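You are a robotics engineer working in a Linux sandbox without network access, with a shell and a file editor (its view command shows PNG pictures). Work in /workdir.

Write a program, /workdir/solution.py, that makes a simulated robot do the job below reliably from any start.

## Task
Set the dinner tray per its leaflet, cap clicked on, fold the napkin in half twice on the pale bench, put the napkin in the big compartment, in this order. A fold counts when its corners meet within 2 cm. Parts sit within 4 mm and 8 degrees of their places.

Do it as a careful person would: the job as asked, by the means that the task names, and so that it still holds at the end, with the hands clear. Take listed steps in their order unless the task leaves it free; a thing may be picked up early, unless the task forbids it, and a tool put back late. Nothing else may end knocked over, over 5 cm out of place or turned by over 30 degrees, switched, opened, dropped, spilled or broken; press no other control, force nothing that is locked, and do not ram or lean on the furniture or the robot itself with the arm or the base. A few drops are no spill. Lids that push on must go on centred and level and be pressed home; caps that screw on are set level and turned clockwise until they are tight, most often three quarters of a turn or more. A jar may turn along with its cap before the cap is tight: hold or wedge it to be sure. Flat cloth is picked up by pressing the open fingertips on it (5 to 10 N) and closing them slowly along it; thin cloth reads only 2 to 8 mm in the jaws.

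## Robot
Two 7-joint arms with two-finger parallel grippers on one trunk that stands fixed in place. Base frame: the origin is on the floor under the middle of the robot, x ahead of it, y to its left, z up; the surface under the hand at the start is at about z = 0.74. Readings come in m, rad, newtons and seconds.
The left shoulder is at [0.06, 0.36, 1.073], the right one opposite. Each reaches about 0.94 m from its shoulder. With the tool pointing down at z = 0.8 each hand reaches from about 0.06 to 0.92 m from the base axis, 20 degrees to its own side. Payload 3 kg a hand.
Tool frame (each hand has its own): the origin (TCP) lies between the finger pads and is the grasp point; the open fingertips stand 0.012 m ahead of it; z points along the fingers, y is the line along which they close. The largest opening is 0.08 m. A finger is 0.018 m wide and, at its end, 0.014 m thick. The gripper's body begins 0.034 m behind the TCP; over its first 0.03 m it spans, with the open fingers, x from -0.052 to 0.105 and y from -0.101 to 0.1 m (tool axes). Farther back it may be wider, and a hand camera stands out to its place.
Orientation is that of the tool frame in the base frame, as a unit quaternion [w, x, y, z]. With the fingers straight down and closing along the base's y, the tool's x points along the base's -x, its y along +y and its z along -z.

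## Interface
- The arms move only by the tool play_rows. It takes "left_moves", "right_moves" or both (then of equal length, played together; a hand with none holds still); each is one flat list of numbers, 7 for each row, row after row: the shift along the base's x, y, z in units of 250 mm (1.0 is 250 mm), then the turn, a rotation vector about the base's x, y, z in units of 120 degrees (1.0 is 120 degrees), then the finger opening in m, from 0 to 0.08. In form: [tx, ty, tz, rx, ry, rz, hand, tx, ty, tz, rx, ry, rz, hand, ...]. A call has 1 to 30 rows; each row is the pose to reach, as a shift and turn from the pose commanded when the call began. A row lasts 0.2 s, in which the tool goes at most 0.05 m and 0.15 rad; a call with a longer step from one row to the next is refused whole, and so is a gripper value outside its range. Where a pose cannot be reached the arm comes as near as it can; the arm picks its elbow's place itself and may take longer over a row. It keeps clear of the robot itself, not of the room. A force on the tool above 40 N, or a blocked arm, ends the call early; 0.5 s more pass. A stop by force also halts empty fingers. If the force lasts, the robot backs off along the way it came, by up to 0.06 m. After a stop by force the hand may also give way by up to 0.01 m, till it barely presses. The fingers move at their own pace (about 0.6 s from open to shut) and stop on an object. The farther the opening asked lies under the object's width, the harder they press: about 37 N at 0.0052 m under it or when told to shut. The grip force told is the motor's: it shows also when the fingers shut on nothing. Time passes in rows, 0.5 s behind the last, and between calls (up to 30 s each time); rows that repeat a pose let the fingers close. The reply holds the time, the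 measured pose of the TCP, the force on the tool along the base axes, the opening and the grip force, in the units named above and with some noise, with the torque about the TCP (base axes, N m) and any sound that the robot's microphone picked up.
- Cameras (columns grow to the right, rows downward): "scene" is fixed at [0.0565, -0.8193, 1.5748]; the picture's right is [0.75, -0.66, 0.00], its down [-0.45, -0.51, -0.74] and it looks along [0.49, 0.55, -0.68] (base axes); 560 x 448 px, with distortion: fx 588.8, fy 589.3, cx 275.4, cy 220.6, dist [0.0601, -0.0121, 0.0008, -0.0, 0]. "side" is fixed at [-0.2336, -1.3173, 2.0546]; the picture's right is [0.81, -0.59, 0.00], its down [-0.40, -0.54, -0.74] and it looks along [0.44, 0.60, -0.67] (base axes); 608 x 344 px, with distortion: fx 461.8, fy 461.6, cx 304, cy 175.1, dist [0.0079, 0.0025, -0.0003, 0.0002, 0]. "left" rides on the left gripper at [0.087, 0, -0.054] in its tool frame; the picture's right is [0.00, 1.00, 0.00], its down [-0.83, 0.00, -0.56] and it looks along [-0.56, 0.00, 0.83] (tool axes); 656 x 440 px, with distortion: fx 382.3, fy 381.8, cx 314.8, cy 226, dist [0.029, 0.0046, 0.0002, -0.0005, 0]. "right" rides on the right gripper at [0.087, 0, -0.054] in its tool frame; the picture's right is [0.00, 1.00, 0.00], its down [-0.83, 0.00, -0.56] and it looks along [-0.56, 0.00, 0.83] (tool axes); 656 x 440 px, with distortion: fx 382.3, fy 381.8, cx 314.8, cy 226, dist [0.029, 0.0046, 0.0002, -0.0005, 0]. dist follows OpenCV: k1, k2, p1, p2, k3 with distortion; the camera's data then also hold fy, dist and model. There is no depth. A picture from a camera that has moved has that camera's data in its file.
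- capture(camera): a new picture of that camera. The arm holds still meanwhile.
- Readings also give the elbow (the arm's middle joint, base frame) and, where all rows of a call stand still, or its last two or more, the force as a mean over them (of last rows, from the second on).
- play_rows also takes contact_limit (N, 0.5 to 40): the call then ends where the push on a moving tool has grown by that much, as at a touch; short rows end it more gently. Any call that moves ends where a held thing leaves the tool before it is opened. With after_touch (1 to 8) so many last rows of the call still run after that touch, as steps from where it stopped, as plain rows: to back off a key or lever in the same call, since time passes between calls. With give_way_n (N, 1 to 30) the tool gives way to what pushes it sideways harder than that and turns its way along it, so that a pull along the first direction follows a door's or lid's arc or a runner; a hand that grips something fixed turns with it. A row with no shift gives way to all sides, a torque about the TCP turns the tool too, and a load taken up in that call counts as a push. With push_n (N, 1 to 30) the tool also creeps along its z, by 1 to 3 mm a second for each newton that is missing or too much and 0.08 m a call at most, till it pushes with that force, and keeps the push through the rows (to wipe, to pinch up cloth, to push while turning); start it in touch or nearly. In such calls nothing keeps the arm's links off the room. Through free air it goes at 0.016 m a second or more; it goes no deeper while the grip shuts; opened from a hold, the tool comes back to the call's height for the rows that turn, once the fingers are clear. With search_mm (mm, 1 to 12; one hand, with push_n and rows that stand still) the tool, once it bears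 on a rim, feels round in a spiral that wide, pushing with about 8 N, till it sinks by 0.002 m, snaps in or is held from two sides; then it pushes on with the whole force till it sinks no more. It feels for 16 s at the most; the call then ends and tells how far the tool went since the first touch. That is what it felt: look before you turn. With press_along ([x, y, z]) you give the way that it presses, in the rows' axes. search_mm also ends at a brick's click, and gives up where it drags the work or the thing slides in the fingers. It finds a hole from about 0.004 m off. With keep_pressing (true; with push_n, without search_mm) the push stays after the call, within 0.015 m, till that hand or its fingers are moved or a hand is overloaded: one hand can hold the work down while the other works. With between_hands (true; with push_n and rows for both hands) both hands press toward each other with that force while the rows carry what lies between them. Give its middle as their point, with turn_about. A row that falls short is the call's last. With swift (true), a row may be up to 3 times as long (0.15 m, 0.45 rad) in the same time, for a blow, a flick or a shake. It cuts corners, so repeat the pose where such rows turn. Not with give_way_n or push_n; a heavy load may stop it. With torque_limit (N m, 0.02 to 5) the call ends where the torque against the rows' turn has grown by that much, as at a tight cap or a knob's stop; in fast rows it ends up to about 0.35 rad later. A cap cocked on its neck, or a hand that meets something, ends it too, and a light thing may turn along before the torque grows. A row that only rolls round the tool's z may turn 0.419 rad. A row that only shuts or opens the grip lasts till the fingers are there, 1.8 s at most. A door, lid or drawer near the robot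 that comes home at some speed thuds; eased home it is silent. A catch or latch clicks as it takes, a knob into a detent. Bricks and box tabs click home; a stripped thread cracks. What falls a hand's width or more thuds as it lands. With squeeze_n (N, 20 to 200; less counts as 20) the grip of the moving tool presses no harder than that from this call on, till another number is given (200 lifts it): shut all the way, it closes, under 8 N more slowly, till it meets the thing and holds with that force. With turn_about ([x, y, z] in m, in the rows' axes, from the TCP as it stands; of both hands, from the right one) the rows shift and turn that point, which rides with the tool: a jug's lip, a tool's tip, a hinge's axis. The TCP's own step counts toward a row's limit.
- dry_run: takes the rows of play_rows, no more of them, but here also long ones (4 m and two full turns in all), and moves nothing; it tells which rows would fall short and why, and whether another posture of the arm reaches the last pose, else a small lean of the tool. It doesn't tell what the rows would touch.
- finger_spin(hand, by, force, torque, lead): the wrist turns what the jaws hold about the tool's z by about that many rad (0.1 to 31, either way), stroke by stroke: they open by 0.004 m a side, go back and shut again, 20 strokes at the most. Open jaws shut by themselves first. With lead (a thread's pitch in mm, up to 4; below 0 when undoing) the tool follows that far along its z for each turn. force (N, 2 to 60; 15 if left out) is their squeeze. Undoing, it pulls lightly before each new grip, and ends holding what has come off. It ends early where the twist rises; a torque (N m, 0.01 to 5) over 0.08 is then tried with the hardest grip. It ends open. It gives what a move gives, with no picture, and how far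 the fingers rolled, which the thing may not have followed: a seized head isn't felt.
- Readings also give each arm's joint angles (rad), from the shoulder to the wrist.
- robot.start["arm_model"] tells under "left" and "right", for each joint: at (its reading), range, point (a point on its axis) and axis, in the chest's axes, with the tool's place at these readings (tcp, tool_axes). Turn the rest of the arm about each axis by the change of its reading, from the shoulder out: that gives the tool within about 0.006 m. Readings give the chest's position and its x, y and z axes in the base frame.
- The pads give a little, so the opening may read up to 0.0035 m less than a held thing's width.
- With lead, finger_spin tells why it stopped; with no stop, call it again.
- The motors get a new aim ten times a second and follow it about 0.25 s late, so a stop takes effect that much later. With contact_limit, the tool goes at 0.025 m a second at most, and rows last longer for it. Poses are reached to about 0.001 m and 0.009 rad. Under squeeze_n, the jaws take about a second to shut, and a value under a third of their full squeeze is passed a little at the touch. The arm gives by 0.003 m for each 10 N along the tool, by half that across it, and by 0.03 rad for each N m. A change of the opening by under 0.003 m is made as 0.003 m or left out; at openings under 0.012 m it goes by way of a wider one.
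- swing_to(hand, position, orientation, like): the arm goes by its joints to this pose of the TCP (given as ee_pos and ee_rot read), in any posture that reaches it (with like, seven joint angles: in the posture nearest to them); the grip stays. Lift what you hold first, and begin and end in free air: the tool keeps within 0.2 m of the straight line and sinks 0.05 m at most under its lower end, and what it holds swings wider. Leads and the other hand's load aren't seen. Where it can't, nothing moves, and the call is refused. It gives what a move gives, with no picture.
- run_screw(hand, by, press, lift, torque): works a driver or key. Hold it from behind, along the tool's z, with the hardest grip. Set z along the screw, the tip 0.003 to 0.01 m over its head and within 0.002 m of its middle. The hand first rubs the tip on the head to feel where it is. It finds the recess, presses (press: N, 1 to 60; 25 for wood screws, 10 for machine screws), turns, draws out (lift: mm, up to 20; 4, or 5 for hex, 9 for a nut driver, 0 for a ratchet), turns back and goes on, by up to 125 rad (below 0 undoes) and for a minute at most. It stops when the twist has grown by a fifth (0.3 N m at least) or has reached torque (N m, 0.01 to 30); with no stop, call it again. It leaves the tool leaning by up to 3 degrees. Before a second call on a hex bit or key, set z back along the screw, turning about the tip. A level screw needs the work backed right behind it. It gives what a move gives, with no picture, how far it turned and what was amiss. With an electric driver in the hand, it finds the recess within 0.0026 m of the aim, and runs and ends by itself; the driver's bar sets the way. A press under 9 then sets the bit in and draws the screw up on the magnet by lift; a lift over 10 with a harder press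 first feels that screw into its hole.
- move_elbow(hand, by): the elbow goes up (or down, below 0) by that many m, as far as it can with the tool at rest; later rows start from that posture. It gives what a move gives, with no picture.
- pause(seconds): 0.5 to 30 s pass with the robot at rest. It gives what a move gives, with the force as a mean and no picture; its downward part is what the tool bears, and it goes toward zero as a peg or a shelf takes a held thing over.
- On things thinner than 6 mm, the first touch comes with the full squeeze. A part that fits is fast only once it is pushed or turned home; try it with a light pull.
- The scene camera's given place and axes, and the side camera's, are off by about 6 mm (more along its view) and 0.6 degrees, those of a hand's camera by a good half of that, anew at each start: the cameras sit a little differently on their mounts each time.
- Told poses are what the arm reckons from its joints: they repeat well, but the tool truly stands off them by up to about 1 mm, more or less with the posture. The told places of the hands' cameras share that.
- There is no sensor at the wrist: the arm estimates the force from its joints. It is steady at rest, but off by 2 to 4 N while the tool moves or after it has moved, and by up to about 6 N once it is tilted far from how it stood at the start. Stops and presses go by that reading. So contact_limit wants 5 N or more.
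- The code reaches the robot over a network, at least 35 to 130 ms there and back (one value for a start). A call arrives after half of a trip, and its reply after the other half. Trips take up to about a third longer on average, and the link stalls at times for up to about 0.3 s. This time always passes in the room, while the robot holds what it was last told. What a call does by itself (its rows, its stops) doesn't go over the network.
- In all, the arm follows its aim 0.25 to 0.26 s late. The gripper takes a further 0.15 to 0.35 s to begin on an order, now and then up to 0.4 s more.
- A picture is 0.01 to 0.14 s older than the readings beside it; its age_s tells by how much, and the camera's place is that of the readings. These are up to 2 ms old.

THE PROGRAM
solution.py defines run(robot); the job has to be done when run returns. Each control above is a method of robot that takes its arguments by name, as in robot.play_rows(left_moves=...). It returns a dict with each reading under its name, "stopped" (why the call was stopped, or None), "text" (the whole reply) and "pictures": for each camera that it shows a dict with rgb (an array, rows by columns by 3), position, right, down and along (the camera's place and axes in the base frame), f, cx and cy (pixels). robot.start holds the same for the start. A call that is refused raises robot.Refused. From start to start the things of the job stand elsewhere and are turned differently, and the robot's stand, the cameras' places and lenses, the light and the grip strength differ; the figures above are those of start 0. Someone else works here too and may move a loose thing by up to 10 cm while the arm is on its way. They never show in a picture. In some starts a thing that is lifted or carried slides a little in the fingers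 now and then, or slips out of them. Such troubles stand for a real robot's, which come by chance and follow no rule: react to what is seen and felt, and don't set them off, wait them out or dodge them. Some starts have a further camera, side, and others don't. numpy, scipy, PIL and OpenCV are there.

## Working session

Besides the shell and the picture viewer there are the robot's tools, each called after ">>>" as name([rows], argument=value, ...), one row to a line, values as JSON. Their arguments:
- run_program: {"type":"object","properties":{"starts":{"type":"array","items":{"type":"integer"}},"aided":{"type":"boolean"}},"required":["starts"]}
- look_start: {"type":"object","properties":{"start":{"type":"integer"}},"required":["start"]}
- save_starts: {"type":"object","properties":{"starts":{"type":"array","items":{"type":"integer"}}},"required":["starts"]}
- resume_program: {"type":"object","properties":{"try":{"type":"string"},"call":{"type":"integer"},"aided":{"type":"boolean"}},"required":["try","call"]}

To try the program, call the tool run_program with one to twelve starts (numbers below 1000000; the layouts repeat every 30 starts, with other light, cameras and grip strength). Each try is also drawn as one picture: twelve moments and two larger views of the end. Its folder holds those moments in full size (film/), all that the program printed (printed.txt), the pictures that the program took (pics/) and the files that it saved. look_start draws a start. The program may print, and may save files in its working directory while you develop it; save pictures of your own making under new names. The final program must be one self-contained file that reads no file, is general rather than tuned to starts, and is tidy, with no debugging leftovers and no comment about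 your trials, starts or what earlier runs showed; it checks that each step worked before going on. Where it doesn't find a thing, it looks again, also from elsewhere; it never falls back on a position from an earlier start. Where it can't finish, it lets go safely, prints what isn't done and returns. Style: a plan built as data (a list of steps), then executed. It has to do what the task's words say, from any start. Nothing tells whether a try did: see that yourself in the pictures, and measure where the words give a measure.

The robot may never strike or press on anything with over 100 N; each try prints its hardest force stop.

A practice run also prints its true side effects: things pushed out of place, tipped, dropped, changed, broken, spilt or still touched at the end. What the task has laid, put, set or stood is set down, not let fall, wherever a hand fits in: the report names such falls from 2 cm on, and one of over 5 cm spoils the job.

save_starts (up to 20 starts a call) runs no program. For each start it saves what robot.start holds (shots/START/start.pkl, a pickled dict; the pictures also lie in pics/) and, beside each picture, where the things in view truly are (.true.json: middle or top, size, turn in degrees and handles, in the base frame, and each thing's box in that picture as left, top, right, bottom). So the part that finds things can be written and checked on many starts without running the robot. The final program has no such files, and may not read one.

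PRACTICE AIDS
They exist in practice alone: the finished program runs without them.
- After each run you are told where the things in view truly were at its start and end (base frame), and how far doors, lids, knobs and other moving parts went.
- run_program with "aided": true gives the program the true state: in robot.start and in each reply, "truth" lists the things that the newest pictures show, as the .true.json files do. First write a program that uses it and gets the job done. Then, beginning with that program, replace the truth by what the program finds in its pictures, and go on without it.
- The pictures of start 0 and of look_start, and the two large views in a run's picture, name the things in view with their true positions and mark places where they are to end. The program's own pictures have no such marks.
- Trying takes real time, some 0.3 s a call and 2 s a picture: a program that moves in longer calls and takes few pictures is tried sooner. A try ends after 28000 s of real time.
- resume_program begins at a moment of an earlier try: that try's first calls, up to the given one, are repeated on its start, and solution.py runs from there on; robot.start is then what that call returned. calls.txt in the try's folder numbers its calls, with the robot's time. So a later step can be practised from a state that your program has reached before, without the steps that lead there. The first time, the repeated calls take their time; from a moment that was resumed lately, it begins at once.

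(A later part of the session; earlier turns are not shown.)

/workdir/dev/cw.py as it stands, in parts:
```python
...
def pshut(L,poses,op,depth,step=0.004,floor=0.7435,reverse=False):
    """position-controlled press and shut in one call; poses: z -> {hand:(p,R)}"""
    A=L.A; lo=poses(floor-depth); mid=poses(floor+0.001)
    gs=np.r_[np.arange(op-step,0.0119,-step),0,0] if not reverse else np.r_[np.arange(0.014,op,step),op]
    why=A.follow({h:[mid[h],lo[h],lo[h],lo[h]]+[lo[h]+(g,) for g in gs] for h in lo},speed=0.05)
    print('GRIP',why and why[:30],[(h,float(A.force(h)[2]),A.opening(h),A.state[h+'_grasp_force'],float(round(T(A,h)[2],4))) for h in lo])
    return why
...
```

```bash
mkdir -p /workdir/src && cd /workdir
cat > src/a_base.py <<'E'
"""Sets the dinner tray, folds the napkin twice and lays it in the big compartment."""
import copy
import math
from collections import namedtuple

import cv2
import numpy as np
from scipy import ndimage
from scipy.optimize import least_squares
from scipy.spatial.transform import Rotation

HANDS = ("left", "right")
UP = np.array([0.0, 0.0, 1.0])
BENCH = 0.74                # height of the bench top
TIP = 0.012                 # the fingertips stand this far ahead of the TCP
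WIDE = 0.08                 # the largest opening
ROW_TIME = 0.2
CAMERA = np.array([0.087, 0.0, -0.054])     # a hand's camera and its line of sight, in tool axes
SIGHT = np.array([-0.5626, 0.0, 0.8267])
FINGERS_DOWN = Rotation.from_quat([0.0, 1.0, 0.0, 0.0])


class Failed(Exception):
    """Something that could not be done."""


# ---------------------------------------------------------------- geometry (m and degrees)

def norm(v):
    return np.linalg.norm(v, axis=-1)


def unit(v):
    v = np.asarray(v, float)
    return v / np.maximum(norm(v), 1e-12)[..., None]


def heading(angle):
    return np.stack([np.cos(np.radians(angle)), np.sin(np.radians(angle))], -1)


def bearing(v):
    return math.degrees(math.atan2(v[1], v[0]))


def left_of(v):
    v = np.asarray(v, float)
    return np.stack([-v[..., 1], v[..., 0]], -1)


def wrap(angle, period=360.0):
    return (angle + period / 2) % period - period / 2


def at(xy, z):
    xy = np.asarray(xy, float)[..., :2]
    return np.concatenate([xy, np.broadcast_to(z, xy.shape[:-1])[..., None]], -1)


def placed(local, pose):
    """Plane points given in the frame of a pose (x, y, yaw), in the base frame."""
    local, ahead = np.asarray(local, float), heading(pose[2])
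    return np.asarray(pose[:2]) + local[..., :1] * ahead + local[..., 1:2] * left_of(ahead)


def seen_from(points, pose):
    """The inverse of placed."""
    offset, ahead = np.asarray(points, float)[..., :2] - pose[:2], heading(pose[2])
    return np.stack([offset @ ahead, offset @ left_of(ahead)], -1)


def down(yaw=0.0, pitch=0.0):
    """Fingers down. At yaw 0 the camera is on the robot's side; pitch leans the fingertips toward it."""
    return Rotation.from_euler("yz", [pitch, yaw], degrees=True) * FINGERS_DOWN


def tips_at(point, rotation, opening=None):
    """The waypoint that brings the fingertips to a point."""
    return np.asarray(point, float) - rotation.apply([0, 0, TIP]), rotation, opening


def looking_at(xy, height, yaw=0.0, pitch=34.0, opening=WIDE):
    """The waypoint from which a hand's camera, this high over the bench, has a spot in its middle."""
    rotation = down(yaw, pitch)
    sight = rotation.apply(SIGHT)
    return at(xy, BENCH) + sight * height / sight[2] - rotation.apply(CAMERA), rotation, opening


E
cat > src/c_view.py <<'E'
# ---------------------------------------------------------------- pictures

BENCH_TINT = np.array([0.12, -0.23])        # log(R/G) and log(B/G) of the pale bench in neutral light
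FINGER_ROW = 350                            # the fingers show from this row down


def ramp(value, low, high):
    return np.clip((value - low) / (high - low), 0, 1)


class View:
    """A hand camera's picture. mount corrects the camera's place and axes, cast its colours."""

    def __init__(self, picture, mount=np.zeros(6), cast=np.zeros(2)):
        self.told = (np.array(picture["position"], float),
                     Rotation.from_matrix(np.array([picture["right"], picture["down"], picture["along"]]).T))
        self.f = np.array([picture["f"], picture.get("fy", picture["f"])], float)
        self.centre = np.array([picture["cx"], picture["cy"]], float)
        self.dist = np.array(picture.get("dist", np.zeros(5)), float)
        self.rgb = np.asarray(picture["rgb"])
        smooth = cv2.GaussianBlur(self.rgb.astype(np.float32), (0, 0), 0.8)
        self.tone = np.sqrt(smooth / 255)
        level = np.log(smooth + 6)
        self.red = level[..., 0] - level[..., 1] - np.float32(cast[0])
        self.blue = level[..., 2] - level[..., 1] - np.float32(cast[1])
        self.light = level[..., 1] - np.percentile(level[::4, ::4, 1], 90).astype(np.float32)
        self._mount(mount)

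    def _mount(self, mount):
        position, rotation = self.told
        self.origin = position + rotation.apply(mount[:3])
        self.axes = (rotation * Rotation.from_rotvec(mount[3:])).as_matrix()

    def remounted(self, mount):
        other = copy.copy(self)
        other._mount(mount)
        return other

    def colour_cast(self):
        """How far the bench's tint in this picture lies from its tint in neutral light."""
        tints = np.stack([self.red, self.blue], -1)[self.light > -0.35] - BENCH_TINT
        cast = np.zeros(2)
        for reach in (0.16, 0.08, 0.05):
            near = tints[norm(tints - cast) < reach]
            cast = np.median(near, 0) if len(near) > 2000 else cast
        return cast

    def project(self, points):
        q = (np.asarray(points, float) - self.origin) @ self.axes
        depth = np.maximum(q[..., 2], 1e-3)
        x, y = np.clip(q[..., 0] / depth, -1.6, 1.6), np.clip(q[..., 1] / depth, -1.6, 1.6)
        k1, k2, p1, p2, k3 = self.dist
        r2 = x * x + y * y
        radial = 1 + r2 * (k1 + r2 * (k2 + r2 * k3))
        u = x * radial + 2 * p1 * x * y + p2 * (r2 + 2 * x * x)
        v = y * radial + p1 * (r2 + 2 * y * y) + 2 * p2 * x * y
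        return np.stack([u, v], -1) * self.f + self.centre

    def on_plane(self, pixels, z):
        """Where the rays through these pixels meet the height z."""
        matrix = np.array([[self.f[0], 0, self.centre[0]], [0, self.f[1], self.centre[1]], [0, 0, 1]])
        flat = cv2.undistortPoints(np.asarray(pixels, float).reshape(-1, 1, 2), matrix, self.dist).reshape(-1, 2)
        rays = np.column_stack([flat, np.ones(len(flat))]) @ self.axes.T
        return (self.origin + rays * ((z - self.origin[2]) / np.minimum(rays[:, 2], -0.05))[:, None])[:, :2]

    def shows(self, pixels, margin=3, last_row=FINGER_ROW):
        u, v = pixels[..., 0], pixels[..., 1]
        return (u > margin) & (u < self.rgb.shape[1] - 1 - margin) & (v > margin) & (v < last_row - margin)

    @staticmethod
    def sample(image, pixels):
        pixels = np.asarray(pixels, np.float32)
        rows = pixels.reshape(len(pixels), -1, 2)
        values = cv2.remap(np.asarray(image, np.float32), rows[..., 0], rows[..., 1], cv2.INTER_LINEAR,
                           borderMode=cv2.BORDER_REPLICATE)
        return values.reshape(pixels.shape[:-1] + image.shape[2:])

    def edges(self, points, tangents, reach, image=None):
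        """Looks across a model's outline for edges, up to reach pixels off.

        Gives the edges' pixels, their normals, and their contrast (0 where out of the picture)."""
        pixels = self.project(points)
        normals = left_of(unit(self.project(points + 1e-4 * tangents) - pixels))
        steps = np.arange(-reach - 1.5, reach + 1.6, 0.5)
        lines = self.sample(self.tone if image is None else image, pixels[:, None] + steps[:, None] * normals[:, None])
        slopes = norm((lines[:, 4:] - lines[:, :-4]).reshape(len(pixels), len(steps) - 4, -1))
        before, middle, after = slopes[:, :-2], slopes[:, 1:-1], slopes[:, 2:]
        steps = steps[3:-3]
        peaks = middle * (middle >= before) * (middle > after)
        best = np.argmax(peaks * np.exp(-0.5 * (steps / reach) ** 2), 1)
        a, b, c, contrast = (v[np.arange(len(best)), best] for v in (before, middle, after, peaks))
        offsets = steps[best] + np.clip(0.25 * (a - c) / np.minimum(a - 2 * b + c, -1e-9), -0.25, 0.25)
        return pixels + offsets[:, None] * normals, normals, contrast * self.shows(pixels)


def fit_outline(model, start, spread, reaches, faint=0.03):
    """Moves a model's parameters till its outline lies on the pictures' edges.

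    model(parameters) lists (view, points, tangents); spread tells how far each parameter may be off.
    Gives the parameters and the share of the outline in view that has an edge under it."""
    start, spread = np.asarray(start, float), np.asarray(spread, float)
    scaled = np.zeros(len(start))
    for reach in reaches:
        outlines = model(start + scaled * spread)
        found = [view.edges(points, tangents, reach) for view, points, tangents in outlines]
        weights = ramp(np.concatenate([contrast for _, _, contrast in found]), faint / 2, faint * 2)

        def misses(x):
            return np.concatenate([np.sum((view.project(points) - pixels) * normals, -1) for (view, points, _),
                                   (pixels, normals, _) in zip(model(start + x * spread), found)])

        scaled = least_squares(lambda x: np.r_[misses(x) * weights, x], scaled, loss="cauchy",
                               f_scale=max(0.7, reach / 5), diff_step=1e-3, x_scale=1.0, max_nfev=15).x
    shown = sum(np.sum(view.shows(view.project(points))) for view, points, _ in outlines)
    held = np.sum((np.abs(misses(scaled)) < 1.2) * weights)
    return start + scaled * spread, held / max(shown, len(weights) / 2)


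def outline_of(corners, z, step=0.004, inset=0.008):
    """Points and tangents along the sides of a level polygon."""
    points, tangents = [], []
    for a, b in zip(corners, np.roll(corners, -1, 0)):
        points.append(np.linspace(a + inset * unit(b - a), b - inset * unit(b - a), round(norm(b - a) / step)))
        tangents.append(np.tile(unit(b - a), (len(points[-1]), 1)))
    return at(np.concatenate(points), z), at(np.concatenate(tangents), 0)


def rectangle(length, width):
    return np.array([[-1, -1], [1, -1], [1, 1], [-1, 1]]) * [length / 2, width / 2]


E
cat > /tmp/cal.py <<'E'
import sys,pickle,time
exec(open('/workdir/src/a_base.py').read()+open('/workdir/src/c_view.py').read())
np.set_printoptions(precision=4,suppress=True,linewidth=200)
P,Tn=outline_of(rectangle(.338,.248),.757)
out={}
for s in (0,2,7,9,10,20):
    r=pickle.load(open(f'/workdir/runs/010_start{s}/rec.pkl','rb'))
    V=[View(x[2]) for x in r if x[0] in('survey_tray','tray')]
    c=np.array([.521,-.525])+(.05 if s==20 else 0)
    def model(p):
        sc=np.array([1+p[9]/.169,1+p[10]/.124])
        return [(v.remounted(p[3:9]),at(placed(P[:,:2]*sc,p),.757),at(placed(Tn[:,:2],(0,0,p[2])),0)) for v in V]
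    t=time.time()
    p,sup=fit_outline(model,np.r_[c+.002,1,np.zeros(8)],np.r_[.02,.02,5,[.004]*3,[.007]*3,.0001,.0001],(14,6,3,2))
    print(s,(p[:2]-c)*1000,p[2].round(2),p[3:6]*1000,np.degrees(p[6:9]),p[9:]*1000,round(sup,2),round(time.time()-t,2),V[0].colour_cast(),V[0].origin,V[1].origin,V[2].origin,V[3].origin)
    out[s]=(p[3:9],V[0].colour_cast())
pickle.dump(out,open('/tmp/cal.pkl','wb'))
E
python3 /tmp/cal.py
```

```text
0 [-1.7924  1.9518] 0.0 [10.8357 -2.8607 24.0405] [-0.175  -1.5136 -0.8694] [-21.044  -12.0207] 0.73 0.51 [-0.0102 -0.0049] [ 0.5472 -0.4488  1.1905] [ 0.4437 -0.5241  1.0396] [ 0.4901 -0.6143  0.9986] [ 0.4603 -0.4386  0.9993]
2 [ 1.283 -1.19 ] -0.61 [2.7378 0.3444 9.335 ] [-0.3925 -0.3882  0.6915] [-12.7251  -7.0795] 0.85 0.49 [ 0.0265 -0.0209] [ 0.5473 -0.4502  1.1889] [ 0.441  -0.5266  1.0397] [ 0.4902 -0.6162  0.9992] [ 0.4596 -0.4416  0.9996]
7 [4.5445 3.0546] -0.11 [-0.9893 -0.6808  5.5935] [0.0044 0.3093 0.0748] [-4.8791 -4.3678] 0.87 0.5 [ 0.0212 -0.0109] [ 0.5481 -0.4506  1.1892] [ 0.4437 -0.5254  1.0395] [ 0.4926 -0.6156  0.9993] [ 0.4617 -0.4397  0.9992]
9 [ 4.2015 -1.9468] -0.04 [-2.3593  2.2529  1.5048] [0.1933 0.2251 0.2635] [-4.3345 -3.8958] 0.89 0.55 [ 0.0128 -0.0446] [ 0.5472 -0.4484  1.1897] [ 0.4438 -0.5246  1.0391] [ 0.4911 -0.6139  1.    ] [ 0.46   -0.4385  1.0001]
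10 [3.4916 1.767 ] -0.19 [ 2.8877 -1.1352  3.7264] [ 0.2478 -0.1593  0.6334] [-3.5063 -3.4035] 0.88 0.54 [-0.0738  0.0628] [ 0.5475 -0.4516  1.1897] [ 0.4429 -0.5269  1.0388] [ 0.4913 -0.6185  0.9994] [ 0.4601 -0.4419  0.9989]
20 [2.492  0.0504] 0.12 [ 1.5834 -0.4156 11.8736] [ 0.1144  0.3353 -0.4029] [-8.0219 -7.5853] 0.82 0.44 [ 0.1132 -0.0659] [ 0.5493 -0.4505  1.1892] [ 0.4934 -0.4751  1.0401] [ 0.542  -0.5646  0.9991] [ 0.5114 -0.3899  0.9994]
```

```bash
cd /workdir && python3 - <<'E'
s=open('src/c_view.py').read()
a=s.index('def fit_outline'); b=s.index('def outline_of')
s=s[:a]+'''def settle(misses, start, spread, guess, weights, scale):
    """Robust least squares from a guess on; spread tells how far each parameter may lie from start."""
    x = (guess - start) / spread
    for _ in range(6):
        here = misses(start + x * spread)
        slopes = np.stack([misses(start + (x + step) * spread) - here for step in 0.01 * np.eye(len(x))], 1) / 0.01
        weighted = slopes.T * weights / (1 + (here / scale) ** 2)
        x = x - np.linalg.solve(weighted @ slopes + np.eye(len(x)), weighted @ here + x)
    return start + x * spread


def fit_outline(model, start, spread, reaches, faint=0.03):
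    """Moves a model's parameters till its outline lies on the pictures' edges.

    model(parameters) lists (view, points, tangents).
    Gives the parameters and the share of the outline in view that has an edge under it."""
    best = start = np.asarray(start, float)
    for reach in reaches:
        found = [view.edges(points, tangents, reach) for view, points, tangents in model(best)]
        pixels, normals, contrast = (np.concatenate(column) for column in zip(*found))
        weights = ramp(contrast, faint / 2, faint * 2)

        def misses(parameters):
            drawn = np.concatenate([view.project(points) for view, points, _ in model(parameters)])
            return np.sum((drawn - pixels) * normals, -1)

        best = settle(misses, start, np.asarray(spread, float), best, weights / 4, max(0.7, reach / 5))
    shown = sum(np.sum(view.shows(view.project(points))) for view, points, _ in model(best))
    return best, np.sum((np.abs(misses(best)) < 1.2) * weights) / max(shown, len(weights) / 2)


'''+s[b:]
open('src/c_view.py','w').write(s)
E
cat >> /tmp/cal.py <<'E'
    if s in(0,20):
        ims=[]
        for v,pts,_ in model(p):
            im=cv2.resize(v.rgb[...,::-1],None,fx=2,fy=2,interpolation=cv2.INTER_CUBIC)
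            for u in v.project(pts): cv2.circle(im,tuple(((u+.5)*2-.5).round().astype(int)),1,(0,255,0),-1)
            ims.append(im)
        cv2.imwrite(f'/workdir/view/o{s}.png',np.vstack([np.hstack(ims[:2]),np.hstack(ims[2:])]))
E
python3 - <<'E'
s=open('/tmp/cal.py').read()
l="pickle.dump(out,open('/tmp/cal.pkl','wb'))\n"
s=s.replace(l,'')+l
s=s.replace(",V[0].origin,V[1].origin,V[2].origin,V[3].origin","").replace('.0001,.0001','.003,.003')
open('/tmp/cal.py','w').write(s)
E
python3 /tmp/cal.py
```

```text
0 [1.111  1.5015] -0.12 [4.6562 0.9564 2.748 ] [ 0.3833 -0.6164 -0.3183] [-7.3471 -4.0468] 0.67 0.3 [-0.0102 -0.0049]
2 [ 1.3346 -0.9115] -0.18 [2.0642 0.9764 8.6231] [-0.2586 -0.2372  0.2544] [-12.308   -6.7839] 0.85 0.29 [ 0.0265 -0.0209]
7 [1.3192 3.0277] -0.17 [-1.1688 -0.5838  4.0751] [0.0198 0.3353 0.147 ] [-7.3363 -3.7323] 0.9 0.29 [ 0.0212 -0.0109]
9 [ 2.5392 -1.7622] 0.22 [2.0387 1.8596 6.2456] [ 0.0985 -0.5306 -0.3176] [-8.5111 -5.8727] 0.71 0.29 [ 0.0128 -0.0446]
10 [ 1.3211 -1.4643] 0.29 [9.7025 0.5254 7.1285] [ 0.4822 -1.4162 -0.4058] [-7.465  -1.9765] 0.82 0.29 [-0.0738  0.0628]
20 [2.8597 3.3141] -0.08 [1.5837 0.1608 9.3412] [ 0.2267  0.3209 -0.1947] [-6.3541 -3.1395] 0.88 0.29 [ 0.1132 -0.0659]
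```

View /workdir/view/o0.png

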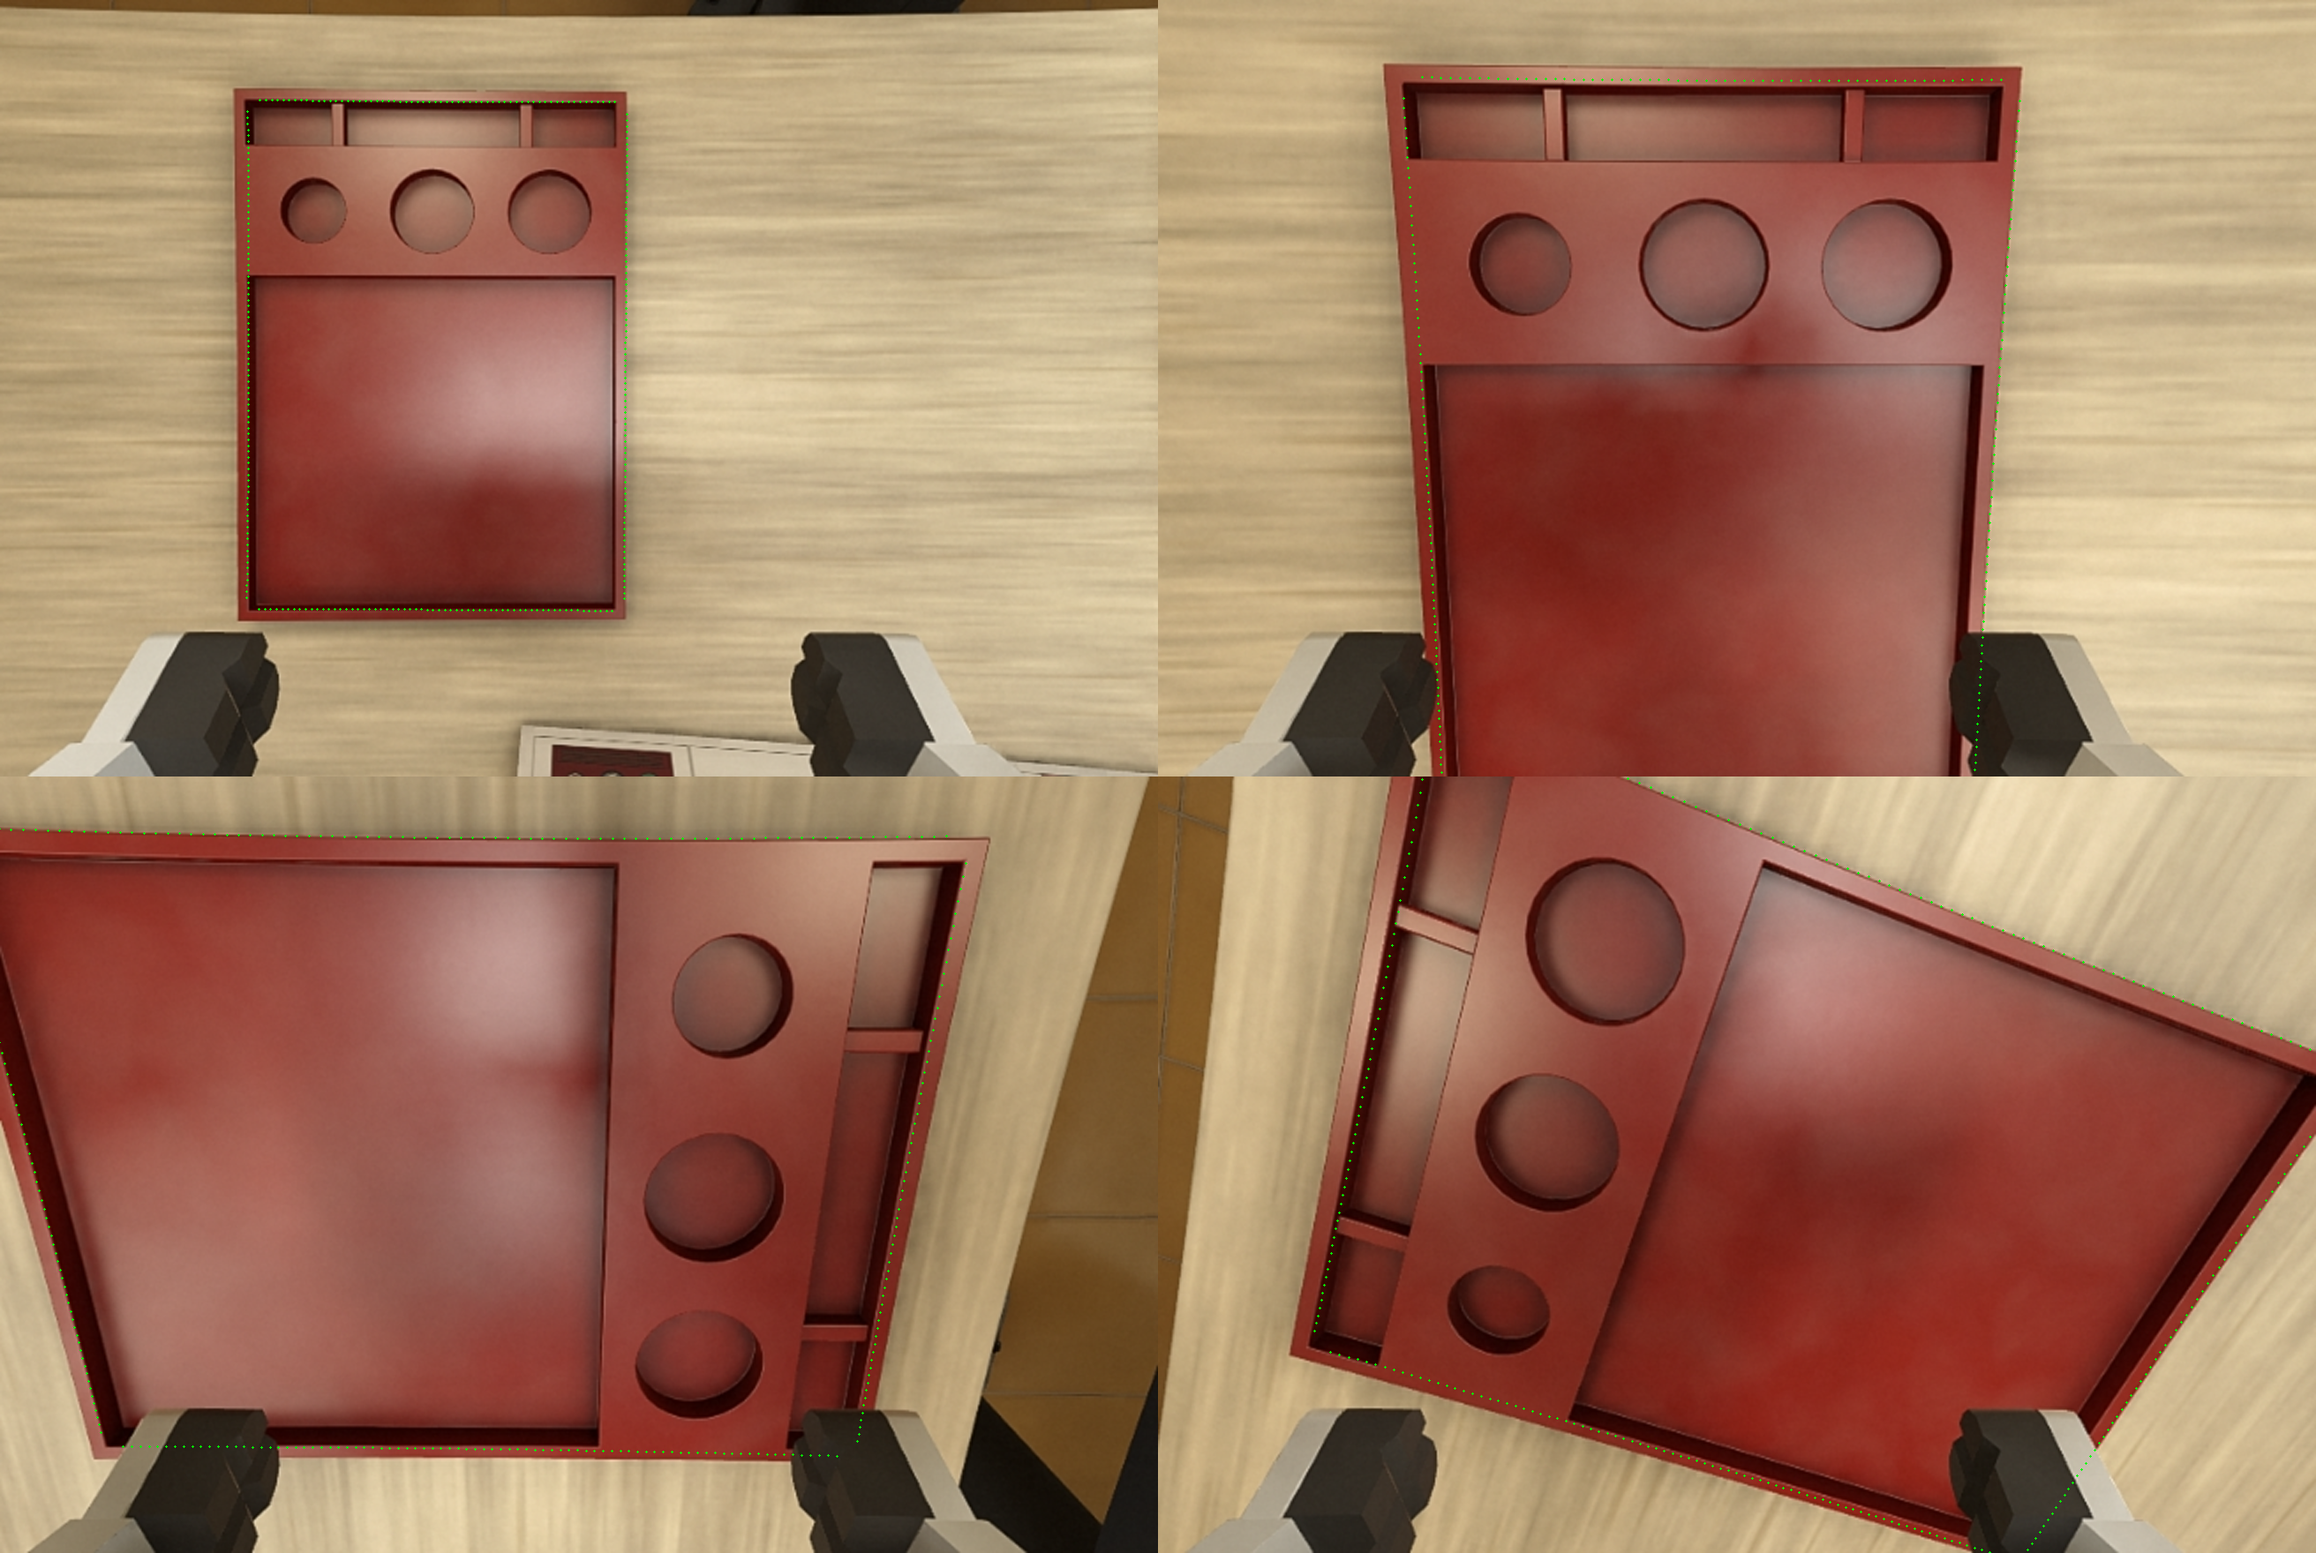

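```bash
cd /workdir && python3 - <<'E'
s=open('src/c_view.py').read()
s=s.replace('''def fit_outline(model, start, spread, reaches, faint=0.03):
    """Moves a model's parameters till its outline lies on the pictures' edges.

    model(parameters) lists (view, points, tangents).
''','''def fit_outline(model, start, spread, reaches, guide=None, faint=0.03):
    """Moves a model's parameters till its outline lies on the pictures' edges.

    model(parameters) lists (view, points, tangents). The wide searches go by the map guide(view), if given.
''').replace('''        found = [view.edges(points, tangents, reach) for view, points, tangents in model(best)]
''','''        found = [view.edges(points, tangents, reach, guide(view) if guide and reach > 3 else view.tone)
                 for view, points, tangents in model(best)]
''').replace("def edges(self, points, tangents, reach, image=None):","def edges(self, points, tangents, reach, image):").replace("self.tone if image is None else image","image")
open('src/c_view.py','w').write(s)
s=open('/tmp/cal.py').read()
s=s.replace("(14,6,3,2))","(14,6,3,2),lambda v:ramp(v.red+v.blue,-0.05,0.2))").replace("    c=np.array","    ca=V[0].colour_cast(); V=[View(x[2],cast=ca) for x in r if x[0] in('survey_tray','tray')]\n    c=np.array").replace("V[0].colour_cast())","ca)").replace('.003,.003','SS,SS').replace("out={}","out={};SS=float(sys.argv[1])")
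open('/tmp/cal.py','w').write(s)
E
python3 /tmp/cal.py .003; python3 /tmp/cal.py .00001
```

```text
0 [-0.5119  1.926 ] 0.48 [ 3.3447 -3.9865 -0.1008] [-0.085   0.0707 -0.6021] [-0.6902 -0.0826] 0.93 0.3 [-0.0102 -0.0049]
2 [-0.095  -0.7208] 0.4 [ 2.6322  1.4284 -6.272 ] [-0.0946 -0.267  -0.2814] [0.2814 0.2777] 0.86 0.31 [ 0.0265 -0.0209]
7 [ 1.3722 -0.3166] -0.03 [-2.2728 -0.9239  4.365 ] [-0.0712  0.5003  0.0226] [-0.6247 -0.5428] 0.94 0.3 [ 0.0212 -0.0109]
9 [0.6281 1.4898] 0.19 [-3.1674  2.564   2.2754] [0.2367 0.338  0.1568] [-1.2048 -0.8332] 0.92 0.3 [ 0.0128 -0.0446]
10 [ 0.2333 -1.4215] 0.3 [ 1.7356 -1.2613  3.3453] [0.2328 0.0462 0.2132] [0.0577 0.1986] 0.9 0.3 [-0.0738  0.0628]
20 [ 2.9397 -0.1351] 0.01 [0.8375 0.1998 9.6063] [ 0.2223  0.419  -0.2562] [0.3405 0.0974] 0.95 0.34 [ 0.1132 -0.0659]
0 [-0.2565  1.8591] 0.49 [ 2.7377 -3.476  -0.923 ] [-0.0268  0.1549 -0.5572] [-0.0006  0.0009] 0.93 0.3 [-0.0102 -0.0049]
2 [-0.1117 -0.7173] 0.41 [ 2.6563  1.5004 -5.7123] [-0.0841 -0.2727 -0.2965] [-0.0002  0.0003] 0.88 0.29 [ 0.0265 -0.0209]
7 [ 1.4586 -0.3468] -0.06 [-2.2211 -0.9494  3.3136] [-0.0667  0.4907  0.0526] [ 0.0003 -0.0006] 0.94 0.31 [ 0.0212 -0.0109]
9 [0.8614 1.4739] 0.19 [-3.3598  2.6622  0.3989] [0.2519 0.3628 0.1734] [-0.0001 -0.0002] 0.89 0.31 [ 0.0128 -0.0446]
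10 [ 0.2632 -1.4145] 0.32 [ 1.5687 -1.1177  3.5615] [0.2435 0.0723 0.1992] [-0.0005  0.0007] 0.9 0.3 [-0.0738  0.0628]
20 [ 2.8184 -0.1172] -0.01 [ 0.9925 -0.0218 10.0105] [ 0.1925  0.3968 -0.2657] [ 0.0003 -0.0005] 0.95 0.3 [ 0.1132 -0.0659]
```

```bash
cd /workdir && python3 - <<'E'
import pickle,json
for s in (0,2,7,9,10,20):
    r=pickle.load(open(f'/workdir/runs/010_start{s}/rec.pkl','rb'))
    seen={}
    for x in r:
        for t in x[3]:
            if t['name'] in('dinner tray','big compartment'): seen.setdefault(t['name'],set()).add(str((t.get('centre',t.get('top')),t['yaw'],t['size'])))
    print(s,seen)
    print('   ',[(x[0][7:],[t['centre'] for t in x[3] if t['name']==x[0][7:]][:1]) for x in r if x[0].startswith('placed')])
E
```

```text
0 {'big compartment': {'([0.577, -0.525, 0.745], -90.0, [0.23, 0.21])', '([0.576, -0.525, 0.745], -90.0, [0.23, 0.21])'}, 'dinner tray': {'([0.522, -0.525, 0.748], -90.0, [0.248, 0.338, 0.017])', '([0.521, -0.525, 0.748], -90.0, [0.248, 0.338, 0.017])'}}
    [('tea cup', [[0.428, -0.451, 0.781]]), ('dipping dish', [[0.428, -0.525, 0.758]]), ('tea cup lid', [[0.428, -0.45, 0.825]]), ('vinegar flask', [[0.428, -0.6, 0.78]]), ('flask cap', [[0.428, -0.601, 0.816]]), ('walnut chopstick', [[0.37, 0.088, 0.759]]), ('walnut chopstick', [[0.367, -0.527, 0.757]])]
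2 {'big compartment': {'([0.576, -0.525, 0.745], -90.0, [0.23, 0.21])'}, 'dinner tray': {'([0.521, -0.525, 0.748], -90.0, [0.248, 0.338, 0.017])'}}
    [('tea cup', [[0.428, -0.45, 0.781]]), ('dipping dish', [[0.428, -0.525, 0.758]]), ('tea cup lid', [[0.428, -0.45, 0.825]]), ('vinegar flask', [[0.428, -0.599, 0.78]]), ('flask cap', [[0.428, -0.599, 0.816]]), ('walnut chopstick', [[0.353, 0.109, 0.759]]), ('walnut chopstick', [[0.367, -0.526, 0.757]])]
7 {'big compartment': {'([0.59, -0.526, 0.745], -90.0, [0.23, 0.21])', '([0.576, -0.525, 0.745], -90.0, [0.23, 0.21])', '([0.583, -0.525, 0.745], -90.0, [0.23, 0.21])'}, 'dinner tray': {'([0.528, -0.525, 0.748], -90.0, [0.248, 0.338, 0.017])', '([0.521, -0.525, 0.748], -90.0, [0.248, 0.338, 0.017])', '([0.535, -0.525, 0.748], -90.0, [0.248, 0.338, 0.017])'}}
    [('tea cup', [[0.429, -0.45, 0.781]]), ('dipping dish', [[0.428, -0.525, 0.758]]), ('tea cup lid', [[0.428, -0.45, 0.825]]), ('vinegar flask', [[0.428, -0.601, 0.78]]), ('flask cap', [[0.428, -0.601, 0.816]]), ('walnut chopstick', [[0.362, 0.091, 0.759]]), ('walnut chopstick', [[0.374, -0.526, 0.767]])]
9 {'big compartment': {'([0.579, -0.525, 0.745], -90.0, [0.23, 0.21])', '([0.576, -0.525, 0.745], -90.0, [0.23, 0.21])'}, 'dinner tray': {'([0.524, -0.525, 0.748], -90.0, [0.248, 0.338, 0.017])', '([0.521, -0.525, 0.748], -90.0, [0.248, 0.338, 0.017])'}}
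    [('tea cup', [[0.428, -0.45, 0.781]]), ('dipping dish', [[0.428, -0.524, 0.758]]), ('tea cup lid', [[0.428, -0.45, 0.825]]), ('vinegar flask', [[0.428, -0.599, 0.78]]), ('flask cap', [[0.428, -0.599, 0.816]]), ('walnut chopstick', [[0.341, 0.105, 0.759]]), ('walnut chopstick', [[0.368, -0.525, 0.757]])]
10 {'big compartment': {'([0.578, -0.524, 0.745], -90.0, [0.23, 0.21])', '([0.576, -0.525, 0.745], -90.0, [0.23, 0.21])'}, 'dinner tray': {'([0.521, -0.525, 0.748], -90.0, [0.248, 0.338, 0.017])', '([0.523, -0.525, 0.748], -90.0, [0.248, 0.338, 0.017])'}}
    [('tea cup', [[0.427, -0.449, 0.781]]), ('dipping dish', [[0.428, -0.525, 0.758]]), ('tea cup lid', [[0.427, -0.45, 0.825]]), ('vinegar flask', [[0.428, -0.6, 0.78]]), ('flask cap', [[0.479, 0.13, 0.754]]), ('walnut chopstick', [[0.36, 0.116, 0.759]]), ('walnut chopstick', [[0.367, -0.526, 0.757]])]
20 {'big compartment': {'([0.627, -0.475, 0.745], -90.0, [0.23, 0.21])', '([0.626, -0.475, 0.745], -90.0, [0.23, 0.21])'}, 'dinner tray': {'([0.572, -0.475, 0.748], -90.0, [0.248, 0.338, 0.017])', '([0.571, -0.475, 0.748], -90.0, [0.248, 0.338, 0.017])'}}
    [('tea cup', [[0.478, -0.4, 0.781]]), ('dipping dish', [[0.477, -0.474, 0.758]]), ('tea cup lid', [[0.478, -0.4, 0.825]]), ('vinegar flask', [[0.477, -0.549, 0.78]]), ('flask cap', [[0.479, -0.549, 0.816]]), ('walnut chopstick', [[0.411, 0.137, 0.759]]), ('walnut chopstick', [[0.417, -0.475, 0.757]])]
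```

```bash
cd /workdir && cat > /tmp/cal2.py <<'E'
import sys,pickle,time
exec(open('/workdir/src/a_base.py').read()+open('/workdir/src/c_view.py').read())
np.set_printoptions(precision=2,suppress=True,linewidth=200)
P,Tn=outline_of(rectangle(.338,.248),.757)
cal=pickle.load(open('/tmp/cal.pkl','rb'))
g=lambda v:ramp(v.red+v.blue,-0.05,0.2)
for s in (0,2,7,9,10,20):
    r=pickle.load(open(f'/workdir/runs/010_start{s}/rec.pkl','rb'))
    X=[x for x in r if x[0] in('survey_tray','tray') or x[0] in('held tea cup','held dipping dish','end')]
    V=[View(x[2],cast=cal[s][1]) for x in X]
    c=np.array([.521,-.525])+(.05 if s==20 else 0)
    def model(p): return [(v.remounted(p),at(placed(P,(*c,0)),.757),Tn) for v in V[:4]]
    m,sup=fit_outline(model,np.zeros(6),np.r_[[.004]*3,[.007]*3],(14,6,3,2),g)
    print(s,'mount',m[:3]*1000,np.degrees(m[3:]),round(sup,2))
    for x,v in zip(X,V):
        p,sup=fit_outline(lambda p:[(v.remounted(m),at(placed(P,p),.757+p[3]),Tn)],np.r_[c,0,0],[.02,.02,5,.005],(6,3,2),g)
        print('    ',x[0],x[2]['age_s'],(p[:2]-c)*1000,p[2].round(2),round(p[3]*1000,1),round(sup,2))
E
python3 /tmp/cal2.py
```

```text
0 mount [ 3.55 -2.68 -0.43] [ 0.02 -0.17 -0.11] 0.76
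     survey_tray 0.103 [0.07 0.43] -0.05 0.9 0.95
     tray 0.096 [0.79 0.12] -0.06 0.0 0.95
     tray 0.113 [0.37 2.77] -0.41 -0.3 0.92
     tray 0.111 [-0.98  0.82] 0.01 -0.4 0.93
     held tea cup 0.097 [0.06 1.55] -0.06 0.1 0.52
     held dipping dish 0.093 [-0.01  0.  ] -0.28 0.0 0.34
     end 0.096 [1.66 0.19] 0.03 -0.5 0.91
2 mount [ 3.12  0.63 -5.86] [-0.25 -0.3   0.02] 0.74
     survey_tray 0.023 [0.04 0.14] 0.14 0.1 0.91
     tray 0.051 [ 0.04 -0.72] 0.07 0.1 0.91
     tray 0.031 [-0.72 -0.64] -0.13 0.5 0.86
     tray 0.033 [ 0.37 -0.45] -0.0 -0.3 0.91
     held tea cup 0.044 [-0.84 -0.49] 0.11 0.0 0.53
     held dipping dish 0.052 [-0.99 -0.  ] -0.14 0.0 0.32
     end 0.045 [0.13 0.08] 0.16 0.0 0.9
7 mount [-2.82  0.76  2.69] [0.26 0.66 0.04] 0.71
     survey_tray 0.025 [0.19 0.2 ] 0.14 0.2 0.9
     tray 0.027 [1.15 0.08] -0.02 0.4 0.97
     tray 0.028 [ 0.8  -0.24] -0.06 0.4 0.88
     tray 0.031 [ 1.89 -0.01] -0.12 0.9 0.93
     held tea cup 0.028 [ 1.03 -0.16] -0.02 -0.0 0.5
     held dipping dish 0.034 [1.37 0.  ] -0.12 -0.0 0.34
     end 0.035 [ 4.85 -0.15] -0.29 0.8 0.64
9 mount [-4.04  0.67 -0.04] [0.08 0.29 0.39] 0.69
     survey_tray 0.051 [-0.29 -0.28] -0.04 -0.6 0.92
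     tray 0.02 [-0.04  0.27] -0.03 0.0 0.95
     tray 0.027 [1.71 0.43] -0.22 -0.1 0.83
     tray 0.028 [-0.48  2.23] -0.07 0.3 0.94
     held tea cup 0.041 [ 1.79 -0.89] -0.1 -0.1 0.49
     held dipping dish 0.035 [1.99 0.  ] -0.18 -0.1 0.33
     end 0.041 [2.41 0.51] 0.04 0.0 0.94
10 mount [ 3.64 -2.72  4.39] [ 0.13 -0.04  0.39] 0.71
     survey_tray 0.04 [ 0.35 -0.06] 0.14 -0.1 0.94
     tray 0.033 [-0.53 -0.23] 0.06 -0.8 0.99
     tray 0.023 [-1.28 -2.02] -0.08 -1.2 0.91
     tray 0.02 [ 1.37 -0.14] 0.05 -1.2 0.92
     held tea cup 0.02 [-0.91 -3.37] 0.0 -0.1 0.51
     held dipping dish 0.043 [-0.5   0.01] -0.03 0.0 0.33
     end 0.031 [1.34 0.15] 0.16 -1.4 0.93
20 mount [1.   2.56 9.71] [ 0.7   0.43 -0.25] 0.63
     survey_tray 0.126 [0.86 0.02] 0.12 -0.3 0.96
     tray 0.133 [2.62 0.1 ] 0.03 0.3 0.94
     tray 0.121 [2.32 0.12] -0.25 0.0 0.95
     tray 0.111 [ 3.   -0.07] -0.02 0.2 0.93
     held tea cup 0.112 [ 2.22 -0.25] 0.02 -0.1 0.49
     held dipping dish 0.138 [ 2.06 -0.  ] -0.26 -0.1 0.32
     end 0.122 [2.46 0.15] 0.11 -0.5 0.95
```

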